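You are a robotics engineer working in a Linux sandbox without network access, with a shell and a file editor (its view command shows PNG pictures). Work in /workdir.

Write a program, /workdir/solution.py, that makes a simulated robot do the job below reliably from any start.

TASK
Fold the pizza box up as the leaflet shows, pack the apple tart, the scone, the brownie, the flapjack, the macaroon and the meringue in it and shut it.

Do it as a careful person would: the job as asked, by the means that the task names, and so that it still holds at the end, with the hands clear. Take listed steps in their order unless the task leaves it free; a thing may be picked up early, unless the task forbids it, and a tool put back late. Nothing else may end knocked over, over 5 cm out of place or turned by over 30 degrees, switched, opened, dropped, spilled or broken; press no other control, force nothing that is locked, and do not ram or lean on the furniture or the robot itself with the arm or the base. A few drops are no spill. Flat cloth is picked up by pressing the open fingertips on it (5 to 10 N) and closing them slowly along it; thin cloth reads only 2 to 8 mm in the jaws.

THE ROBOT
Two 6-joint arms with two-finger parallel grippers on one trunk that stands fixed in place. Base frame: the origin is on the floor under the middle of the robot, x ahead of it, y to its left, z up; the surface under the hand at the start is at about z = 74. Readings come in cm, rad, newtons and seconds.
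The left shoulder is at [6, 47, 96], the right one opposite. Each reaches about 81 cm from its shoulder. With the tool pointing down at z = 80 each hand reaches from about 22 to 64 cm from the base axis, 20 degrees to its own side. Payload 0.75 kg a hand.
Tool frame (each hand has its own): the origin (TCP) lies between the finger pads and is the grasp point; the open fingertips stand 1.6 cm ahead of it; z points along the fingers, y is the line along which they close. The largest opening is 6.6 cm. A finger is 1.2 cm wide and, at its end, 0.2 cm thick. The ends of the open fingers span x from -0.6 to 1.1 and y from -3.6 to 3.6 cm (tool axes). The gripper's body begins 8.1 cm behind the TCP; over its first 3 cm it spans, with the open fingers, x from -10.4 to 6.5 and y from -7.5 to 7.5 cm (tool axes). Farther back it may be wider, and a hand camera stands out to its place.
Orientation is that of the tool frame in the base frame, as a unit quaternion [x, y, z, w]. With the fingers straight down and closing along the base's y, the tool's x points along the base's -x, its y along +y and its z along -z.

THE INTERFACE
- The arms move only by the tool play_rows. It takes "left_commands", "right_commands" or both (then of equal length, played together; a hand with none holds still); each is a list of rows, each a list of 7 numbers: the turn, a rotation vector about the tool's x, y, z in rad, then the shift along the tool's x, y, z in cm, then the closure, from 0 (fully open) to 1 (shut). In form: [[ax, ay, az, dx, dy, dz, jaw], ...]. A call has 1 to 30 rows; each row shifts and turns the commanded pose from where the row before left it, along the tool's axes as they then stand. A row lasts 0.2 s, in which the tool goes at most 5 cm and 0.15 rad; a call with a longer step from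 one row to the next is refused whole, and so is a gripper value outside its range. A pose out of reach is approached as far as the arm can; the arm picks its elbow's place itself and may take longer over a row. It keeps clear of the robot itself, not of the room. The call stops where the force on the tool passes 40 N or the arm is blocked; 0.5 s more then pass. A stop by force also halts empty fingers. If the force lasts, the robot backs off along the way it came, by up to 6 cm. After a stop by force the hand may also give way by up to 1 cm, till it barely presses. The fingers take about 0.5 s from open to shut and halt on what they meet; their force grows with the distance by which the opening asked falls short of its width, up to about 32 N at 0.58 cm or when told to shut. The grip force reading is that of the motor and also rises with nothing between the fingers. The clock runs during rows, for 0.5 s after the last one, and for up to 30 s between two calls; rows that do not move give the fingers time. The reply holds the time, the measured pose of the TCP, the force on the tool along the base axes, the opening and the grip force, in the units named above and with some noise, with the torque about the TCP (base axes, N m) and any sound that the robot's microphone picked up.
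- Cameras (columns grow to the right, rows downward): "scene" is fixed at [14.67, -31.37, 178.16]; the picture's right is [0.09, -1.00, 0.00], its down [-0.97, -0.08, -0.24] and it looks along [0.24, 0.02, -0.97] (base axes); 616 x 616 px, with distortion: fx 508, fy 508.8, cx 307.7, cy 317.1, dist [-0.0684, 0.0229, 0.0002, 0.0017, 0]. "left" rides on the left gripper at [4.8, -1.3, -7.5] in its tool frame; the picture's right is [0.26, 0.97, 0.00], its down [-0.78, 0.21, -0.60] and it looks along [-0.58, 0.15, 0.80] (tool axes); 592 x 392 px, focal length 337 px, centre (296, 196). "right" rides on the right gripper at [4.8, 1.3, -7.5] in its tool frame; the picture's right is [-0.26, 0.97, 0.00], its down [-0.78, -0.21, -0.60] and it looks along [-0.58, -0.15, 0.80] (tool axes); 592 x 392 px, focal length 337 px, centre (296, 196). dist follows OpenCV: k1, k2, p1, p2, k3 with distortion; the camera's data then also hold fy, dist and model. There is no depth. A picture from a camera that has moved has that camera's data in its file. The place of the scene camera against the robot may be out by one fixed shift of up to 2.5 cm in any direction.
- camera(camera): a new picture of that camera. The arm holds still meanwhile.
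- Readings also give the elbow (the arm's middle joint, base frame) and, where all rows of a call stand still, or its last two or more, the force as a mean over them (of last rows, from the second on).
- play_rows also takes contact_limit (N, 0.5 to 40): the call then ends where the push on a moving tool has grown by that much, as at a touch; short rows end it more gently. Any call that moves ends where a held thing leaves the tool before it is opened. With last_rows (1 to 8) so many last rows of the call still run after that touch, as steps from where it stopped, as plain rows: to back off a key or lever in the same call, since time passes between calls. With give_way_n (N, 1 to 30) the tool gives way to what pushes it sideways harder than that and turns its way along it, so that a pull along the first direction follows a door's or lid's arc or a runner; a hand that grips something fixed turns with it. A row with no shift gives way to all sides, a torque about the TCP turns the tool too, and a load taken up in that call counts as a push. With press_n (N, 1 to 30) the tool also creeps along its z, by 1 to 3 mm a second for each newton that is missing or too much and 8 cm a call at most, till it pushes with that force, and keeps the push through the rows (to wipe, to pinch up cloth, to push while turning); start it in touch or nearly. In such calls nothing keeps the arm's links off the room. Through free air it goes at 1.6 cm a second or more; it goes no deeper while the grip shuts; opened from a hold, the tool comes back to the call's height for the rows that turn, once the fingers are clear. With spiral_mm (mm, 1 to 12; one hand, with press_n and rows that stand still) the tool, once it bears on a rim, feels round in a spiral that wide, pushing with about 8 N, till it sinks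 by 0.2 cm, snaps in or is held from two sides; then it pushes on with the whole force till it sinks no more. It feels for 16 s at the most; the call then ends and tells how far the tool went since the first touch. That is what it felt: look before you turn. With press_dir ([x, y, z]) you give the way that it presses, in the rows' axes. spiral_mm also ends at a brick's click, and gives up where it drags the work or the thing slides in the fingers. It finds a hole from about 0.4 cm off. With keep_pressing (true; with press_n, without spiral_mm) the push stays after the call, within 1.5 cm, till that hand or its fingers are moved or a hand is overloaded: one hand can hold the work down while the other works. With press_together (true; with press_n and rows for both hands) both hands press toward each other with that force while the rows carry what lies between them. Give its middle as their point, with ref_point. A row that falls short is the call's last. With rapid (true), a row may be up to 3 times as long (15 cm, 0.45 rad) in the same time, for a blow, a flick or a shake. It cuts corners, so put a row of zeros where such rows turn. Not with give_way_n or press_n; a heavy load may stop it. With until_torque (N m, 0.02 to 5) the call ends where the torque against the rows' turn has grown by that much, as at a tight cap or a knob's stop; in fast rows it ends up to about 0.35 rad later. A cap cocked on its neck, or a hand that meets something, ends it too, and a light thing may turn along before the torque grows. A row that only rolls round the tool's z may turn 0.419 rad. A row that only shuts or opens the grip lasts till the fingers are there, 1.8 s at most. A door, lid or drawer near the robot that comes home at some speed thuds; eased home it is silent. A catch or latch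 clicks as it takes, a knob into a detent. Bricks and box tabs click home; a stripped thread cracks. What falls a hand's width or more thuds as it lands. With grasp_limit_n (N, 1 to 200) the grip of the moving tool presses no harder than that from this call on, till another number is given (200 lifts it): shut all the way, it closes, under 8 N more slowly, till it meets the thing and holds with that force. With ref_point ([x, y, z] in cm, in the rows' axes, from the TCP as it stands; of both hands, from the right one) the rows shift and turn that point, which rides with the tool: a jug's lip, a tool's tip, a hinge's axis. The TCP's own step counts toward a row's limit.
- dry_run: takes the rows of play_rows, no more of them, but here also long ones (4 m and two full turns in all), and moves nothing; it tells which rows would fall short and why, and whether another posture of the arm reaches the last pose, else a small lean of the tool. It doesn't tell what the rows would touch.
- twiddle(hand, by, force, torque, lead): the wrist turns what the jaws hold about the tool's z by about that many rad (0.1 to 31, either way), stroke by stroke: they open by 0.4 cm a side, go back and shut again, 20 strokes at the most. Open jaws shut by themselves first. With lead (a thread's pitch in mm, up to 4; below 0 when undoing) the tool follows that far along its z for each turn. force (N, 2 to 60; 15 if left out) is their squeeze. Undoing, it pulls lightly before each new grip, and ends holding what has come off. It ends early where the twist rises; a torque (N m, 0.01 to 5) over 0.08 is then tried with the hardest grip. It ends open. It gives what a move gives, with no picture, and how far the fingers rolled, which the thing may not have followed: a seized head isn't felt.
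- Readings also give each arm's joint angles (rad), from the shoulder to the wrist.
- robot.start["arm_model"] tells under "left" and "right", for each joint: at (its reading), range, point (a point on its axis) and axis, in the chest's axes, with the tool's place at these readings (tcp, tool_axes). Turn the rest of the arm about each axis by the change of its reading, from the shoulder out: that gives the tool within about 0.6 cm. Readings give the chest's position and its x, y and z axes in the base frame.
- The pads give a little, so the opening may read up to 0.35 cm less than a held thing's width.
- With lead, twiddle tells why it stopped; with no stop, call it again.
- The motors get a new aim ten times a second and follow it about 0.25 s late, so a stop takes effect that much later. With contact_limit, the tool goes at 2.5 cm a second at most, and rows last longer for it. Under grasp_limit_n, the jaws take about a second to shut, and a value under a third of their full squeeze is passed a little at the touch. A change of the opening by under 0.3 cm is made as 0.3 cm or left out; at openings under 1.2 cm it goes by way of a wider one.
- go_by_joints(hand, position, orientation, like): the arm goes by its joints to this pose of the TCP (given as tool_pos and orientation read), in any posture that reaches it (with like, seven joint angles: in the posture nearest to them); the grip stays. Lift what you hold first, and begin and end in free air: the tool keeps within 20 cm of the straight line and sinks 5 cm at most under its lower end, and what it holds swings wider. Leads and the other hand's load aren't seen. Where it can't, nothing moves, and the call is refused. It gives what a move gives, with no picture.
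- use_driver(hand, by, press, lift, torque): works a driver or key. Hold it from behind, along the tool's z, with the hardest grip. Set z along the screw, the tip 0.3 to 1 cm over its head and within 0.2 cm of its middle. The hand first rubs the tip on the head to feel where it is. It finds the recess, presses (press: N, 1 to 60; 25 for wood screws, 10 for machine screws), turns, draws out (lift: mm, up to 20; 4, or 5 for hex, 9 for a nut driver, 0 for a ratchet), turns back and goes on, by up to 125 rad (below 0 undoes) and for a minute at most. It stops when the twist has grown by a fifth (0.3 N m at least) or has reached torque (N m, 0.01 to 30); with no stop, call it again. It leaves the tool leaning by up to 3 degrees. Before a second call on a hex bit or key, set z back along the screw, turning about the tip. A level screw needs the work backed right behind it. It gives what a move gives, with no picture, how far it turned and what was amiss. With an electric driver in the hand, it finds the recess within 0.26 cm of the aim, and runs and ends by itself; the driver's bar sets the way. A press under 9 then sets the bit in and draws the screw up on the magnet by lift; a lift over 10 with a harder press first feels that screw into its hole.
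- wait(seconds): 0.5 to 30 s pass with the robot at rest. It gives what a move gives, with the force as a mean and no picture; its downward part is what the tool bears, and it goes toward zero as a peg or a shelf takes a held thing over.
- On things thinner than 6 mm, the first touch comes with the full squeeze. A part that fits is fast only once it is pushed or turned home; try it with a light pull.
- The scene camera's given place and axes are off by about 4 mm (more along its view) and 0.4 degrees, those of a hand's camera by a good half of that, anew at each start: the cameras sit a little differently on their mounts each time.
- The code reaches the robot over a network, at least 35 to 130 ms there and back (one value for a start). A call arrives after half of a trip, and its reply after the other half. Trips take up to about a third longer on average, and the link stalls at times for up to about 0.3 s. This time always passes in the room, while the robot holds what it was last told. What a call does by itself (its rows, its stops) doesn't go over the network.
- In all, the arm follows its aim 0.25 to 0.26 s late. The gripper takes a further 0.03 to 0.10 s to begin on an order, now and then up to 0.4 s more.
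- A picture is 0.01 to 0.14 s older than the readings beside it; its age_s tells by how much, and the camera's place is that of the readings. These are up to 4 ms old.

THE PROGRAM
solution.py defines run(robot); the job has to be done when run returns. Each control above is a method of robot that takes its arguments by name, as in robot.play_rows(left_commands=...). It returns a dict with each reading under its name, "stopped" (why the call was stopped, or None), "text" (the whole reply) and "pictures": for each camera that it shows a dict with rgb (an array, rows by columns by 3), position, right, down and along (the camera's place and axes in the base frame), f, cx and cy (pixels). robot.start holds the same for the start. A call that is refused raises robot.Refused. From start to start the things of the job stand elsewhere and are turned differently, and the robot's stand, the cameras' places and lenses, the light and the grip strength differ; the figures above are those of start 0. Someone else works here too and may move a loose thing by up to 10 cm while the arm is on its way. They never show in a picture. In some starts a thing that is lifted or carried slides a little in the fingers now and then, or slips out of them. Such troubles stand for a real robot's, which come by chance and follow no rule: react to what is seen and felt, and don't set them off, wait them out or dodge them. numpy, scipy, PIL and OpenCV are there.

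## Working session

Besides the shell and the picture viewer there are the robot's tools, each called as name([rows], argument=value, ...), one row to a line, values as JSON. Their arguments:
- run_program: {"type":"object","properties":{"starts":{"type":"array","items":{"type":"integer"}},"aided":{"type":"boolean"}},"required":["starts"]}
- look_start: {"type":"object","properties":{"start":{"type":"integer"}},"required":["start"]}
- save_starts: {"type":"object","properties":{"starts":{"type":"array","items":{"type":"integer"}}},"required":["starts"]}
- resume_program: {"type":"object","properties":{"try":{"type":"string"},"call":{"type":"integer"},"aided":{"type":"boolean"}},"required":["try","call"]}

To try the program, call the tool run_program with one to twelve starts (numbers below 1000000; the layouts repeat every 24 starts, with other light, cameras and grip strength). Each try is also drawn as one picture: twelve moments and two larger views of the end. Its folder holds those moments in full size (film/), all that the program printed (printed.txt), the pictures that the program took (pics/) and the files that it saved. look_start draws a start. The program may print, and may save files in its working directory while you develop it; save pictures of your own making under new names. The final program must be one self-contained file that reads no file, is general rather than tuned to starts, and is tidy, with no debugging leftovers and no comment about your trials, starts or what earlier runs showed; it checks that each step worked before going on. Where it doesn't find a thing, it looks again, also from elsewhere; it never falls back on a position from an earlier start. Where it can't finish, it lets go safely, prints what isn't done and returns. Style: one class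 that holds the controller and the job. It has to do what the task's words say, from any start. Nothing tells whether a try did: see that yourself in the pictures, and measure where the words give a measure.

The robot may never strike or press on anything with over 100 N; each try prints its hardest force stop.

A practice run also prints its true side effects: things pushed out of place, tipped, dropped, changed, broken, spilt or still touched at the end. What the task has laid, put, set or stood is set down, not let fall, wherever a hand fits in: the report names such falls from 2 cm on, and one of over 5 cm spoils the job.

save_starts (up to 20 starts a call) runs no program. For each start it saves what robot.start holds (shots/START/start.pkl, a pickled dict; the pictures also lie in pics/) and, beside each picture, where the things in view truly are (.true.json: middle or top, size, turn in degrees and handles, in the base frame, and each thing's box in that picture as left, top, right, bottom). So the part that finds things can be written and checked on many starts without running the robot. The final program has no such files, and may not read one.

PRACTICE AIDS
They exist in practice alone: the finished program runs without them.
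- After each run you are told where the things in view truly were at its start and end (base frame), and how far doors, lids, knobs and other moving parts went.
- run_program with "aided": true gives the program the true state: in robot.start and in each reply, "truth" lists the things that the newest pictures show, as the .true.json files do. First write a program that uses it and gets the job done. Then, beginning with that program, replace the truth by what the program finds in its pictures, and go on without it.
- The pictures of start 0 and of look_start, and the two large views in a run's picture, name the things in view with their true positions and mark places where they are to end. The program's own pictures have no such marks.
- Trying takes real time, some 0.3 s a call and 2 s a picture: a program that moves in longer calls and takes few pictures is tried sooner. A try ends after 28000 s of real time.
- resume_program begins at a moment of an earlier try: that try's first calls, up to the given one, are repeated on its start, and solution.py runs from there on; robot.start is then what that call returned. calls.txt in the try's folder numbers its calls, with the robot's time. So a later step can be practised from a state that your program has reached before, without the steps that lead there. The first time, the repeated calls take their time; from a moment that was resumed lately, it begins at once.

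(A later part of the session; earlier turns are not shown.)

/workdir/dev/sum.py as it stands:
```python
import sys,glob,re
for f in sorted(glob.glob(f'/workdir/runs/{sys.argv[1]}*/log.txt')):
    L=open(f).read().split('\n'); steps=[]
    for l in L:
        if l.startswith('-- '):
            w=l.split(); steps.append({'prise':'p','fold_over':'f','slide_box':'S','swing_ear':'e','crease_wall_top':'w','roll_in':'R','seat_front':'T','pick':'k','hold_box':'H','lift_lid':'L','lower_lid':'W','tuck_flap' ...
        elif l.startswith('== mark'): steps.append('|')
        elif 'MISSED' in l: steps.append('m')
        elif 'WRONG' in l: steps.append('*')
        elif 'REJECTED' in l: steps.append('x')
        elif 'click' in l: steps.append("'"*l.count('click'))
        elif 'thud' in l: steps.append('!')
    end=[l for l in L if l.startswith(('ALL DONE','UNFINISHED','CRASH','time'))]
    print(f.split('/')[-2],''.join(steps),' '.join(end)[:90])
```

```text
start 87: the program ran to its end; ended at 1779 s after 1111 calls; force stops 1, the hardest at 40 N; side effects: none; picture: runs/095_start87/film.png
truly, at the start (base frame, cm): pizza box middle [41.3, -33.7, 74.1], turned 156.0 degrees; apple tart middle [36.2, 3.8, 74.9], turned -81.0 degrees; pizza box inside top [41.3, -33.9, 74.3], turned 156.0 degrees; scone middle [34.1, -7.5, 75.2], turned -71.0 degrees; brownie middle [43.7, 1.0, 75.0], turned -82.0 degrees; flapjack middle [43.8, -8.4, 74.9], turned -7.0 degrees; macaroon middle [60.4, -5.2, 75.2], turned -116.0 degrees; meringue middle [51.4, -3.0, 75.2], turned -95.0 degrees; pizza box right side middle [30.2, -28.8, 74.1], turned to 0.0 degrees (shut 90.0, open 0.0); pizza box right front ear middle [35.5, -17.1, 74.1], turned to -0.0 degrees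 (shut 90.0, open 0.0); pizza box front wall middle [46.5, -22.2, 74.1], turned to -0.0 degrees (shut 90.0, open 0.0); pizza box wall top middle [47.7, -19.6, 74.1], turned to -0.0 degrees (shut 90.0, open 0.0); pizza box right back ear middle [25.1, -40.3, 74.1], turned to 0.0 degrees (shut 90.0, open 0.0); pizza box back wall middle [36.1, -45.3, 74.1], turned to -0.0 degrees (shut 90.0, open 0.0); pizza box inner wall middle [48.8, -17.0, 74.1], turned to 0.0 degrees (shut 90.0, open 0.0); pizza box left side middle [52.4, -38.7, 74.1], turned to 0.0 degrees (shut 90.0, open 0.0)
truly, at the end (base frame, cm): pizza box middle [40.5, -10.3, 74.1], turned -171.0 degrees; apple tart middle [47.2, -14.0, 75.2], turned -134.0 degrees; pizza box inside top [40.5, -10.5, 74.3], turned -171.0 degrees; scone middle [35.7, -15.6, 75.5], turned -120.0 degrees; brownie middle [34.5, -7.8, 75.3], turned -81.0 degrees; flapjack middle [41.1, -14.8, 75.2], turned 8.0 degrees; macaroon middle [45.0, -6.4, 75.5], turned -140.0 degrees; meringue middle [40.3, -6.9, 75.5], turned -136.0 degrees; pizza box wall top middle [38.9, -0.6, 79.2], turned to 90.5 degrees (shut 90.0, open 0.0); pizza box front wall middle [38.9, -0.3, 76.7], turned to 89.4 degrees (shut 90.0, open 0.0); pizza box inner wall middle [39.0, -1.0, 76.7], turned to 88.7 degrees (shut 90.0, open 0.0); pizza box lid flap middle [39.1, -1.4, 76.4], turned to 86.1 degrees (shut 90.0, open 0.0)
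truly, parts that move: pizza box right side turns from 90 (shut) to 0 (open) degrees: 0 at the start, 0 to 159.7 on the way, 90.1 at the end; pizza box right front ear turns from 90 (shut) to 0 (open) degrees: -0 at the start, -74.3 to 153.3 on the way, 89.6 at the end; pizza box front wall turns from 90 (shut) to 0 (open) degrees: -0 at the start, -0.1 to 92.3 on the way, 89.4 at the end; pizza box wall top turns from 90 (shut) to 0 (open) degrees: -0 at the start, -0.1 to 90.7 on the way, 90.5 at the end; pizza box right back ear turns from 90 (shut) to 0 (open) degrees: 0 at the start, -74.3 to 155.4 on the way, 89.6 at the end; pizza box back wall turns from 90 (shut) to 0 (open) degrees: -0 at the start, -0.7 to 90.5 on the way, 88.2 at the end; pizza box inner wall turns from 90 (shut) to 0 (open) degrees: 0 at the start, -0.1 to 113.3 on the way, 88.7 at the end; pizza box left side turns from 90 (shut) to 0 (open) degrees: 0 at the start, 0 to 161.7 on the way, 91.1 at the end

start 88: the program ran to its end; ended at 1900 s after 1238 calls; force stops 0; side effects: none; picture: runs/095_start88/film.png
truly, at the start (base frame, cm): pizza box middle [51.8, -34.3, 74.1], turned 176.0 degrees; apple tart middle [33.5, -2.7, 74.9], turned -94.0 degrees; pizza box inside top [51.8, -34.4, 74.3], turned 176.0 degrees; scone middle [39.8, -0.9, 75.2], turned -86.0 degrees; brownie middle [48.9, 5.7, 75.0], turned -76.0 degrees; flapjack middle [48.2, -2.0, 74.9], turned -3.0 degrees; macaroon middle [59.1, 7.7, 75.2], turned -111.0 degrees; meringue middle [54.9, -8.5, 75.2], turned -60.0 degrees; pizza box right front ear middle [40.7, -20.6, 74.1], turned to -0.0 degrees (shut 90.0, open 0.0); pizza box right side middle [39.7, -33.3, 74.1], turned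 to 0.0 degrees (shut 90.0, open 0.0); pizza box front wall middle [52.8, -21.6, 74.1], turned to -0.0 degrees (shut 90.0, open 0.0); pizza box wall top middle [53.0, -18.8, 74.1], turned to -0.0 degrees (shut 90.0, open 0.0); pizza box inner wall middle [53.2, -16.0, 74.1], turned to 0.0 degrees (shut 90.0, open 0.0); pizza box right back ear middle [38.8, -45.9, 74.1], turned to 0.0 degrees (shut 90.0, open 0.0); pizza box back wall middle [50.9, -46.9, 74.1], turned to -0.0 degrees (shut 90.0, open 0.0); pizza box left front ear middle [64.9, -22.4, 74.1], turned to -0.0 degrees (shut 90.0, open 0.0)
truly, at the end (base frame, cm): pizza box middle [40.4, -10.0, 74.1], turned -172.0 degrees; apple tart middle [35.6, -15.2, 75.2], turned -144.0 degrees; pizza box inside top [40.5, -10.2, 74.3], turned -172.0 degrees; scone middle [40.6, -14.6, 75.5], turned -139.0 degrees; brownie middle [39.9, -6.6, 75.3], turned -84.0 degrees; flapjack middle [46.4, -14.2, 75.2], turned -84.0 degrees; macaroon middle [45.7, -6.3, 75.5], turned 168.0 degrees; meringue middle [34.2, -7.1, 75.5], turned -94.0 degrees; pizza box wall top middle [39.0, -0.3, 79.2], turned to 90.4 degrees (shut 90.0, open 0.0); pizza box front wall middle [38.9, 0.0, 76.7], turned to 89.4 degrees (shut 90.0, open 0.0); pizza box inner wall middle [39.1, -0.7, 76.7], turned to 88.8 degrees (shut 90.0, open 0.0)
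truly, parts that move: pizza box right front ear turns from 90 (shut) to 0 (open) degrees: -0 at the start, -74.3 to 155.3 on the way, 89.6 at the end; pizza box right side turns from 90 (shut) to 0 (open) degrees: 0 at the start, 0 to 159.7 on the way, 90.5 at the end; pizza box front wall turns from 90 (shut) to 0 (open) degrees: -0 at the start, -1.3 to 90.5 on the way, 89.4 at the end; pizza box wall top turns from 90 (shut) to 0 (open) degrees: -0 at the start, -0 to 96.2 on the way, 90.4 at the end; pizza box inner wall turns from 90 (shut) to 0 (open) degrees: 0 at the start, -0.2 to 111.2 on the way, 88.8 at the end; pizza box right back ear turns from 90 (shut) to 0 (open) degrees: 0 at the start, -74.6 to 156.2 on the way, 89.5 at the end; pizza box back wall turns from 90 (shut) to 0 (open) degrees: -0 at the start, -1.1 to 90.5 on the way, 87.6 at the end; pizza box left front ear turns from 90 (shut) to 0 (open) degrees: -0 at the start, -73.4 to 152.7 on the way, 89.6 at the end

start 89: the program ran to its end; ended at 2008 s after 1233 calls; force stops 0; side effects: none; picture: runs/095_start89/film.png
truly, at the start (base frame, cm): pizza box middle [53.4, -38.0, 74.1], turned 153.0 degrees; apple tart middle [48.9, -4.5, 74.9], turned -99.0 degrees; pizza box inside top [53.3, -38.2, 74.3], turned 153.0 degrees; scone middle [35.4, -3.7, 75.2], turned -71.0 degrees; brownie middle [48.5, 3.8, 75.0], turned -88.0 degrees; flapjack middle [45.9, -12.0, 74.9], turned -27.0 degrees; macaroon middle [55.6, 6.7, 75.2], turned -109.0 degrees; meringue middle [56.9, -7.2, 75.2], turned -123.0 degrees; pizza box right side middle [42.6, -32.5, 74.1], turned to 0.0 degrees (shut 90.0, open 0.0); pizza box right back ear middle [36.9, -43.8,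 74.1], turned to 0.0 degrees (shut 90.0, open 0.0); pizza box right front ear middle [48.3, -21.1, 74.1], turned to -0.0 degrees (shut 90.0, open 0.0); pizza box back wall middle [47.7, -49.3, 74.1], turned to -0.0 degrees (shut 90.0, open 0.0); pizza box front wall middle [59.1, -26.7, 74.1], turned to -0.0 degrees (shut 90.0, open 0.0); pizza box right lid wing middle [32.0, -55.4, 74.1], turned to 0.0 degrees (shut 90.0, open 0.0); pizza box wall top middle [60.4, -24.2, 74.1], turned to -0.0 degrees (shut 90.0, open 0.0); pizza box inner wall middle [61.7, -21.7, 74.1], turned to 0.0 degrees (shut 90.0, open 0.0)
truly, at the end (base frame, cm): pizza box middle [40.9, -10.2, 74.1], turned -171.0 degrees; apple tart middle [47.7, -13.4, 75.2], turned -136.0 degrees; pizza box inside top [40.9, -10.4, 74.3], turned -171.0 degrees; scone middle [36.0, -15.4, 75.5], turned -120.0 degrees; brownie middle [40.4, -6.6, 75.3], turned -81.0 degrees; flapjack middle [41.6, -14.5, 75.2], turned 8.0 degrees; macaroon middle [45.7, -5.8, 75.5], turned -173.0 degrees; meringue middle [34.9, -7.5, 75.5], turned -162.0 degrees; pizza box wall top middle [39.4, -0.5, 79.2], turned to 89.7 degrees (shut 90.0, open 0.0); pizza box front wall middle [39.3, -0.2, 76.7], turned to 89.4 degrees (shut 90.0, open 0.0); pizza box inner wall middle [39.5, -0.9, 76.7], turned to 89.5 degrees (shut 90.0, open 0.0); pizza box lid flap middle [39.5, -1.3, 76.4], turned to 85.4 degrees (shut 90.0, open 0.0)
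truly, parts that move: pizza box right side turns from 90 (shut) to 0 (open) degrees: 0 at the start, 0 to 158.3 on the way, 90.1 at the end; pizza box right back ear turns from 90 (shut) to 0 (open) degrees: 0 at the start, -70.8 to 153.5 on the way, 89.5 at the end; pizza box right front ear turns from 90 (shut) to 0 (open) degrees: -0 at the start, -70.2 to 154.4 on the way, 89.6 at the end; pizza box back wall turns from 90 (shut) to 0 (open) degrees: -0 at the start, -0.9 to 90.5 on the way, 87.6 at the end; pizza box front wall turns from 90 (shut) to 0 (open) degrees: -0 at the start, -0.1 to 91.3 on the way, 89.4 at the end; pizza box right lid wing turns from 90 (shut) to 0 (open) degrees: 0 at the start, 0 to 163.1 on the way, 92.8 at the end; pizza box wall top turns from 90 (shut) to 0 (open) degrees: -0 at the start, -0 to 93.9 on the way, 89.7 at the end; pizza box inner wall turns from 90 (shut) to 0 (open) degrees: 0 at the start, 0 to 110 on the way, 89.5 at the end

start 90: the program ran to its end; ended at 1250 s after 838 calls; force stops 1, the hardest at 40 N; side effects: none; picture: runs/095_start90/film.png
truly, at the start (base frame, cm): pizza box middle [47.1, -32.3, 74.1], turned 158.0 degrees; apple tart middle [35.6, 1.9, 74.9], turned -90.0 degrees; pizza box inside top [47.0, -32.4, 74.3], turned 158.0 degrees; scone middle [36.4, -8.1, 75.2], turned -35.0 degrees; brownie middle [44.5, 1.8, 75.0], turned -88.0 degrees; flapjack middle [44.1, -4.6, 74.9], turned 10.0 degrees; macaroon middle [51.9, -1.0, 75.2], turned -98.0 degrees; meringue middle [51.3, -8.8, 75.2], turned -90.0 degrees; pizza box right side middle [35.8, -27.8, 74.1], turned to 0.0 degrees (shut 90.0, open 0.0); pizza box front wall middle [51.8, -20.5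, 74.1], turned to -0.0 degrees (shut 90.0, open 0.0); pizza box right front ear middle [40.5, -15.9, 74.1], turned to -0.0 degrees (shut 90.0, open 0.0); pizza box wall top middle [52.8, -17.8, 74.1], turned to -0.0 degrees (shut 90.0, open 0.0); pizza box back wall middle [42.4, -44.0, 74.1], turned to -0.0 degrees (shut 90.0, open 0.0); pizza box left side middle [58.4, -36.7, 74.1], turned to 0.0 degrees (shut 90.0, open 0.0); pizza box right back ear middle [31.2, -39.5, 74.1], turned to 0.0 degrees (shut 90.0, open 0.0); pizza box inner wall middle [53.8, -15.2, 74.1], turned to 0.0 degrees (shut 90.0, open 0.0)
truly, at the end (base frame, cm): pizza box middle [41.4, -48.6, 74.2], turned -178.0 degrees; apple tart middle [35.6, 1.9, 74.9], turned -90.0 degrees; pizza box inside top [41.4, -48.8, 74.3], turned -178.0 degrees; scone middle [36.4, -8.1, 75.2], turned -35.0 degrees; brownie middle [44.5, 1.8, 75.0], turned -88.0 degrees; flapjack middle [44.1, -4.6, 74.9], turned 10.0 degrees; macaroon middle [51.9, -1.0, 75.2], turned -98.0 degrees; meringue middle [51.3, -8.8, 75.2], turned -90.0 degrees; pizza box right lid wing middle [31.1, -74.2, 74.2], turned to 0.0 degrees (shut 90.0, open 0.0); pizza box right back ear middle [30.4, -60.9, 76.7], turned to -41.7 degrees (shut 90.0, open 0.0); pizza box lid middle [42.3, -73.4, 74.1], turned to 0.0 degrees (shut 90.0, open 0.0); pizza box lid flap middle [42.7, -85.1, 74.2], turned to 0.0 degrees (shut 90.0, open 0.0); pizza box back wall middle [41.8, -61.3, 74.2], turned to -0.0 degrees (shut 90.0, open 0.0); pizza box right side middle [31.8, -48.9, 76.7], turned to 91.9 degrees (shut 90.0, open 0.0); pizza box left lid wing middle [53.5, -73.3, 74.2], turned to 0.0 degrees (shut 90.0, open 0.0); pizza box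 left back ear middle [53.0, -60.3, 76.7], turned to -33.9 degrees (shut 90.0, open 0.0)
truly, parts that move: pizza box right side turns from 90 (shut) to 0 (open) degrees: 0 at the start, 0 to 160.8 on the way, 91.9 at the end; pizza box front wall turns from 90 (shut) to 0 (open) degrees: -0 at the start, -0.3 to 92.4 on the way, 52 at the end; pizza box right front ear turns from 90 (shut) to 0 (open) degrees: -0 at the start, -78 to 154.1 on the way, 88.6 at the end; pizza box wall top turns from 90 (shut) to 0 (open) degrees: -0 at the start, -0 to 88.6 on the way, 40.6 at the end; pizza box back wall turns from 90 (shut) to 0 (open) degrees: -0 at the start, -0.7 to 1.2 on the way, -0 at the end; pizza box left side turns from 90 (shut) to 0 (open) degrees: 0 at the start, 0 to 161 on the way, 91.1 at the end; pizza box right back ear turns from 90 (shut) to 0 (open) degrees: 0 at the start, -77.9 to 0 on the way, -41.7 at the end; pizza box inner wall turns from 90 (shut) to 0 (open) degrees: 0 at the start, 0 to 116.3 on the way, 65.4 at the end
the front wall is not locked

start 91: the program ran to its end; ended at 1917 s after 1190 calls; force stops 2, the hardest at 40 N; side effects: none; picture: runs/095_start91/film.png
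truly, at the start (base frame, cm): pizza box middle [47.5, -33.2, 74.1], turned 167.0 degrees; apple tart middle [36.9, 6.9, 74.9], turned -96.0 degrees; pizza box inside top [47.4, -33.4, 74.3], turned 167.0 degrees; scone middle [36.8, -2.9, 75.2], turned -49.0 degrees; brownie middle [45.1, 3.5, 75.0], turned -99.0 degrees; flapjack middle [44.7, -2.3, 74.9], turned 5.0 degrees; macaroon middle [52.5, 2.5, 75.2], turned -68.0 degrees; meringue middle [55.8, -6.5, 75.2], turned -72.0 degrees; pizza box right front ear middle [38.4, -18.2, 74.1], turned to -0.0 degrees (shut 90.0, open 0.0); pizza box right side middle [35.6, -30.6, 74.1], turned to 0.0 degrees (shut 90.0, open 0.0); pizza box front wall middle [50.2, -20.9, 74.1], turned to -0.0 degrees (shut 90.0, open 0.0); pizza box wall top middle [50.8, -18.1, 74.1], turned to -0.0 degrees (shut 90.0, open 0.0); pizza box inner wall middle [51.5, -15.4, 74.1], turned to 0.0 degrees (shut 90.0, open 0.0); pizza box right back ear middle [32.9, -42.9, 74.1], turned to 0.0 degrees (shut 90.0, open 0.0); pizza box back wall middle [44.7, -45.6, 74.1], turned to -0.0 degrees (shut 90.0, open 0.0); pizza box left front ear middle [62.1, -23.4, 74.1], turned to -0.0 degrees (shut 90.0, open 0.0)
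truly, at the end (base frame, cm): pizza box middle [39.9, -8.4, 74.1], turned -170.0 degrees; apple tart middle [46.5, -12.0, 75.2], turned -147.0 degrees; pizza box inside top [40.0, -8.6, 74.3], turned -170.0 degrees; scone middle [35.0, -13.8, 75.5], turned -100.0 degrees; brownie middle [33.9, -6.1, 75.3], turned -169.0 degrees; flapjack middle [40.6, -12.6, 75.2], turned 10.0 degrees; macaroon middle [45.0, -4.2, 75.5], turned -135.0 degrees; meringue middle [39.4, -5.2, 75.5], turned -109.0 degrees; pizza box wall top middle [38.1, 1.3, 79.2], turned to 89.9 degrees (shut 90.0, open 0.0); pizza box front wall middle [38.1, 1.6, 76.7], turned to 89.4 degrees (shut 90.0, open 0.0); pizza box inner wall middle [38.2, 0.9, 76.7], turned to 89.3 degrees (shut 90.0, open 0.0); pizza box lid flap middle [38.3, 0.4, 76.4], turned to 85.4 degrees (shut 90.0, open 0.0)
truly, parts that move: pizza box right front ear turns from 90 (shut) to 0 (open) degrees: -0 at the start, -61.8 to 155.2 on the way, 89.6 at the end; pizza box right side turns from 90 (shut) to 0 (open) degrees: 0 at the start, 0 to 157.2 on the way, 90.1 at the end; pizza box front wall turns from 90 (shut) to 0 (open) degrees: -0 at the start, -0.2 to 94.6 on the way, 89.4 at the end; pizza box wall top turns from 90 (shut) to 0 (open) degrees: -0 at the start, -0 to 90.7 on the way, 89.9 at the end; pizza box inner wall turns from 90 (shut) to 0 (open) degrees: 0 at the start, -0.1 to 114.9 on the way, 89.3 at the end; pizza box right back ear turns from 90 (shut) to 0 (open) degrees: 0 at the start, -62.2 to 151.7 on the way, 89.5 at the end; pizza box back wall turns from 90 (shut) to 0 (open) degrees: -0 at the start, -1.2 to 90.5 on the way, 87.6 at the end; pizza box left front ear turns from 90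 (shut) to 0 (open) degrees: -0 at the start, -59.4 to 154.3 on the way, 86.4 at the end
```

```bash
cd /workdir; python3 dev/sum.py 095
```

```text
095_start73 |pppfffSpppff|ee|pppwwfp*p*|ffR''T|SeeSe|ppffppfffppf|kkkkkkk UNFINISHED not packed: apple tart time 1806.0
095_start76 |ppffSppff|ee|pppwfpp|ff*R''T|SexeSe|ppffppffppf|kkkkkkkkk|SHLWUP| ALL DONE time 1933.8
095_start79 |ppfffSppff|ee|pppwfppp|ffR''T|SexeSe|ppfppffppf|kkkkkkkkkkk|SHLWUP*| ALL DONE time 1906.4
095_start81 |ppfffSppfff|ee|pppwfp*p|ffRSfR''T|eee|pppppffppfppf|kkkkkkkkkk|SHLWUP| ALL DONE time 1959.0
095_start84 |ppfffSppff|ee|pppwfpffpp|ffR''T|See|pppfppffppf|kkkkkkk|SHLWUP| ALL DONE time 1915.4
095_start85 |ppfffSppfff|ee|pppwffpp|ff*R''T|SexeSe|ppffppffppf|kkkkkkkkkkk|SHLWUP*| ALL DONE time 1964.8
095_start86 |pppfffSpppfff|ee|pppwwfp*p|ff*R''T|SeeSe|ppffppffppf|kkkkkkkk|SHLWUP| ALL DONE time 1942.0
095_start87 |ppfffSppff|ee|ppwfpp|ffR''T|SeeSe|ppfppffppf|kkkkkkkk|SHLWUP| ALL DONE time 1779.1
095_start88 |ppfffSppfff|ee|pppwfpwpp|SffR''T|SexeSe|ppffppffppf|kkkkkkkk|SHLWUP| ALL DONE time 1899.9
095_start89 |ppfffSpppff|ee|pppwwfpp|ffR''T|SeeSe|ppffppfffppf|kkkkkkkkk|SHLWUP| ALL DONE time 2007.8
095_start90 |p*pfffmSppfff|ee|ppwfpfp*p|ffRTTTTTTTTmTSfR UNFINISHED the front wall is not locked time 1249.8
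095_start91 |ppfffSppfff|ee|pppwfp*p|ff*R''T|See|ppffppffppf|kkkkkkkkk|SHLWUP*| ALL DONE time 1917.1
```

```bash
cd /workdir; grep -n -A200 'mark fold_box' runs/095_start73/log.txt | grep -v 'calibrate' | cut -c1-200 | tail -80
```

```text
643:== mark fold_box at call 1014, t=1530.1
644-1016 SCENE107 a1 q 0.91 n 422 err [-0.15 -0.07] 0.0 Fw=90 Lid=0 
645-1034 survey brow 0.78 0.1 maca 0.77 0.1 scon 0.76 0.3 flap 0.75 0.4 meri 0.68 0.1 | packed 
653-errors left [-0.1 -0.7  0.8  0.4 -0.2  0.6 -2.1  1.9 -0.2 -0.1  0.3  0.3  0.3 -0.4 -0.1  0.2 -0.1]
654--- pick meringue [ 39.47 -12.  ] right cost 0 jaw 135 tilt 0 t=1592
655-   close meringue right score 0.14 err [ 0.76 -8.74] yaw -16
656-1059 close look meringue 0.14 [-0.47 -2.54 0. ]: op 6.61/0 F[-3 -3 1] M[-0. 0.1 -0. ] [4.1 -60.4 7.5][9.3 -64.4 7.5] box 41.3,-41.6,173.1 Fw=89 Ls=92 Wt=89 Rs=91 Iw=90 Rbe=89 Lbe=85
657-1065 SCENE123 a1 q 0.93 n 428 err [-0.15 -0.06] 0.1 Fw=90 Lid=0 
658-1083 survey maca 0.78 0.2 scon 0.77 0.2 brow 0.75 0.2 flap 0.74 0.1 meri 0.70 0.2 | packed 
659--- pick meringue [38.33 -5.93] right cost 3 jaw -180 tilt 0 t=1630
660-   close meringue right score 0.59 err [-0.19 -0.26] yaw -16
661-1086 close look meringue 0.59 [-0.28 -0.13 0. ]: op 6.61/0 F[-3 -3 1] M[-0.1 0.1 -0. ] [4. -68.1 7.7][10.5 -67.2 7.6] box 41.3,-41.6,173.1 Fw=89 Ls=92 Wt=89 Rs=91 Iw=90 Rbe=89
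662-1090 astride: op 6.61/0 F[0 0 0] M[-0.1 0. -0. ] [4.3 -70.2 0.4][10.8 -69.4 0.4] box 41.3,-41.6,173.1 Fw=89 Ls=92 Wt=89 Rs=91 Iw=90
663-1091 gripped: op 4.03/4 F[-1 -1 2] M[0.1 -0. 0. ] [5.6 -70. 0.3][9.6 -69.5 0.3] box 41.3,-41.6,173.1 Fw=89 Ls=92 Wt=89 Rs=91 Iw=90
664-1093 over: op 4.03/4 F[4 0 -3] M[-0. 0. -0.] [5.5 -28.3 6.7][5.5 -32.3 6.7] box 41.3,-41.6,173.1 Fw=89 Ls=92 Wt=89 Rs=91 Iw=90 Rbe=89 Lbe=85
665-1095 down: op 4.03/4 F[-1 0 2] M[0. 0. -0.] [5.6 -28. 0.6][5.5 -32.1 0.5] box 41.3,-41.6,173.1 Fw=89 Ls=92 Wt=89 Rs=91 Iw=90 Rbe=89 Lbe=85
666-   carried True off [ 0.12 -0.11] z 74.3 tilt 0
667--- pick scone [33.8  -2.07] right cost 0 jaw 150 tilt 0 t=1653
668-   close scone right score 0.73 err [-0.03  0.25] yaw 19
669-1100 close look scone 0.73 [0.06 0.06 0. ]: op 6.61/0 F[-2 -4 0] M[0.1 -0. 0. ] [10. -69.9 7.6][16.1 -72.5 7.6] box 41.3,-41.6,173.1 Fw=89 Ls=92 Wt=89 Rs=91 Iw=90
670-1103 astride: op 6.30/0 F[-1 1 1] M[-0.1 0. 0. ] [9.1 -72.1 0.5][14.9 -74.6 0.5] box 41.3,-41.6,173.1 Fw=89 Ls=92 Wt=89 Rs=91 Iw=90
671-1104 gripped: op 3.57/10 F[0 0 1] M[0.1 0.1 0. ] [10.3 -72.5 0.2][13.6 -73.9 0.2] box 41.3,-41.6,173.1 Fw=89 Ls=92 Wt=89 Rs=91 Iw=90
672-1106 over: op 3.46/4 F[3 0 -3] M[-0. 0. 0.] [0.2 -28.4 6.4][0.2 -31.9 6.4] box 41.3,-41.6,173.1 Fw=89 Ls=92 Wt=89 Rs=91 Iw=90 Rbe=89 Lbe=85
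673-1108 down: op 3.46/5 F[-1 -1 1] M[-0. 0. 0.] [-0. -28.4 0.6][-0. -31.8 0.6] box 41.3,-41.6,173.1 Fw=89 Ls=92 Wt=89 Rs=91 Iw=90 Rbe=89 Lbe=85
674-   carried True off [-0.23  0.02] z 74.3 tilt 0
675--- pick flapjack [ 50.53 -13.67] right cost 2 jaw 92 tilt 0 t=1676
676-   close flapjack right score 0.71 err [-0.06  0.05] yaw 2
677-1113 close look flapjack 0.71 [-0.13 0. 0. ]: op 6.54/0 F[-5 -4 0] M[0. -0. -0.] [-4.1 -60.1 7.8][-3.1 -66.5 7.8] box 41.3,-41.6,173.1 Fw=89 Ls=92 Wt=89 Rs=91 Iw=90 Rbe=89 Lbe=85
678-1118 astride: op 4.97/0 F[-2 -1 2] M[0. 0.1 -0. ] [-6.3 -60.9 0.2][-5.6 -65.8 0.1] box 41.3,-41.6,173.1 Fw=89 Ls=92 Wt=89 Rs=91 Iw=90 Rbe=89 Lbe=85
679-1119 gripped: op 2.87/4 F[1 1 1] M[-0. 0. 0.] [-6.2 -62. -0. ][-5.8 -64.8 -0. ] box 41.3,-41.6,173.1 Fw=89 Ls=92 Wt=89 Rs=91 Iw=90 Rbe=89 Lbe=85
680-1121 over: op 2.87/4 F[4 0 -2] M[-0. 0.1 0. ] [-5.5 -28.6 6.4][-5.5 -31.5 6.5] box 41.3,-41.6,173.1 Fw=89 Ls=92 Wt=89 Rs=91 Iw=90 Rbe=89 Lbe=85
681-1123 down: op 2.87/4 F[-2 0 4] M[-0. 0.1 -0. ] [-5.5 -28.8 0.2][-5.5 -31.6 0.2] box 41.3,-41.6,173.1 Fw=89 Ls=92 Wt=89 Rs=91 Iw=90 Rbe=89 Lbe=85
682-   carried True off [-0.18  0.06] z 74.3 tilt 0
683--- pick brownie [43.07 -0.6 ] right cost 9 jaw 182 tilt 6 t=1696
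684-   close brownie right score 0.77 err [-0.17  0.18] yaw 2
685-1128 close look brownie 0.77 [-0.07 0.06 0. ]: op 6.54/0 F[-4 -5 0] M[0. -0.1 0. ] [-0.6 -73.6 7.6][5.9 -72.6 7.6] box 41.3,-41.6,173.3 Fw=89 Ls=92 Wt=89 Rs=91 Iw=90
686-1132 astride: op 6.16/0 F[0 1 1] M[-0.1 0.1 0. ] [0.2 -76.5 0.5][6.2 -75.4 0.5] box 41.3,-41.6,173.3 Fw=89 Ls=92 Wt=89 Rs=91 Iw=90
687-1133 gripped: op 3.57/6 F[-1 -2 1] M[0.1 -0.1 -0. ] [1.6 -76. 0.1][5.1 -75.4 0.1] box 41.3,-41.6,173.3 Fw=89 Ls=92 Wt=89 Rs=91 Iw=90
688-1135 over: op 3.46/3 F[4 1 -2] M[-0. 0.1 0. ] [5.4 -36.3 6.5][5.4 -39.8 6.5] box 41.3,-41.6,173.3 Fw=89 Ls=92 Wt=89 Rs=91 Iw=90 Rbe=89 Lbe=85
689-1137 down: op 3.50/3 F[0 1 3] M[-0.1 0.1 -0. ] [5.4 -36.2 0.4][5.4 -39.7 0.4] box 41.3,-41.6,173.3 Fw=89 Ls=92 Wt=89 Rs=91 Iw=90 Rbe=89 Lbe=85
690-   carried True off [-0.02 -0.04] z 74.3 tilt 0
691--- pick macaroon [44.2  6.6] left cost 19 jaw 45 tilt 15 t=1720
692-   close macaroon left score 0.70 err [ 0.03 -0.05] yaw 3
693-1143 close look macaroon 0.70 [0. -0.26 0. ]: op 6.61/0 F[-2 2 1] M[0.1 0. -0. ] [8. -82.7 6.5][3.9 -87.9 6.5] box 41.3,-41.6,173.2 Fw=89 Wt=89 Rs=91 Iw=90 Rbe=89 Rw=92 Lbe=85
694-1147 astride: op 6.61/0 F[-3 3 2] M[0. 0.1 0. ] [4.6 -79.9 0.8][0.5 -85.1 0.7] box 41.3,-41.6,173.2 Fw=89 Wt=89 Rs=91 Iw=90 Rbe=89 Rw=92 Lbe=85
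695-1148 gripped: op 4.03/4 F[-3 3 1] M[0.1 0.1 -0. ] [3.6 -80.9 0.7][1.1 -84. 0.8] box 41.3,-41.6,173.2 Fw=89 Wt=89 Rs=91 Iw=90 Rbe=89 Rw=92 Lbe=85
696-1149 over: op 4.03/4 F[-4 6 1] M[-0.1 -0.1 0. ] [11.5 -71.4 4.1][8.3 -73.9 4. ] box 41.3,-41.6,173.2 Fw=89 Wt=89 Rs=91 Iw=90 Rbe=89 Rw=92 Lbe=85
697-1151 down: op 4.03/4 F[-3 5 3] M[-0. 0. 0.] [11.2 -71.9 0.7][8. -74.4 0.7] box 41.3,-41.6,173.2 Fw=89 Wt=89 Rs=91 Iw=90 Rbe=89 Rw=92 Lbe=85
698-   carried True off [ 0.29 -0.12] z 74.0 tilt 0
699--- pick macaroon [36. -2.] right cost 0 jaw 150 tilt 0 t=1740
700-   close macaroon right score 0.77 err [-0.02  0.05] yaw 17
701-1157 close look macaroon 0.77 [0.27 -0.07 0. ]: op 6.58/0 F[-2 -3 1] M[-0.1 0.1 -0. ] [7.8 -70.3 7.5][13.9 -73. 7.6] box 41.3,-41.6,173.3 Fw=89 Ls=92 Wt=89 Rs=91 Iw=90
702-1162 astride: op 6.26/0 F[-3 -4 2] M[-0.1 0.1 0. ] [6.7 -72.3 0.3][12.5 -74.7 0.4] box 41.3,-41.6,173.3 Fw=89 Ls=92 Wt=89 Rs=91 Iw=90
703-1163 gripped: op 3.95/4 F[-3 -4 2] M[0.1 0. -0. ] [7.6 -72.9 0.3][11.3 -74.4 0.3] box 41.3,-41.6,173.3 Fw=89 Ls=92 Wt=89 Rs=91 Iw=90
704-1165 over: op 3.95/4 F[5 0 -3] M[-0. 0.1 0. ] [-0.1 -36.1 7. ][-0.1 -40.1 7. ] box 41.3,-41.6,173.3 Fw=89 Ls=92 Wt=89 Rs=91 Iw=90 Rbe=89 Lbe=85
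705-1167 down: op 3.95/4 F[-2 -1 2] M[-0. 0.1 0. ] [-0.2 -35.9 0.6][-0.2 -39.8 0.5] box 41.3,-41.6,173.3 Fw=89 Ls=92 Wt=89 Rs=91 Iw=90 Rbe=89 Lbe=85
706-   carried True off [-0.17 -0.11] z 74.3 tilt 0
707-1175 SCENE137 a1 q 0.92 n 423 err [-0.13  0.02] -0.2 Fw=90 Lid=0 
708-1193 survey  | packed brow[ 5.5 -3.4] maca[-0.1 -3.2] meri[5.3 4.6] scon[0.1 4.7] flap[-4.6  4.4]
709-UNFINISHED not packed: apple tart
710-time 1806.0
```

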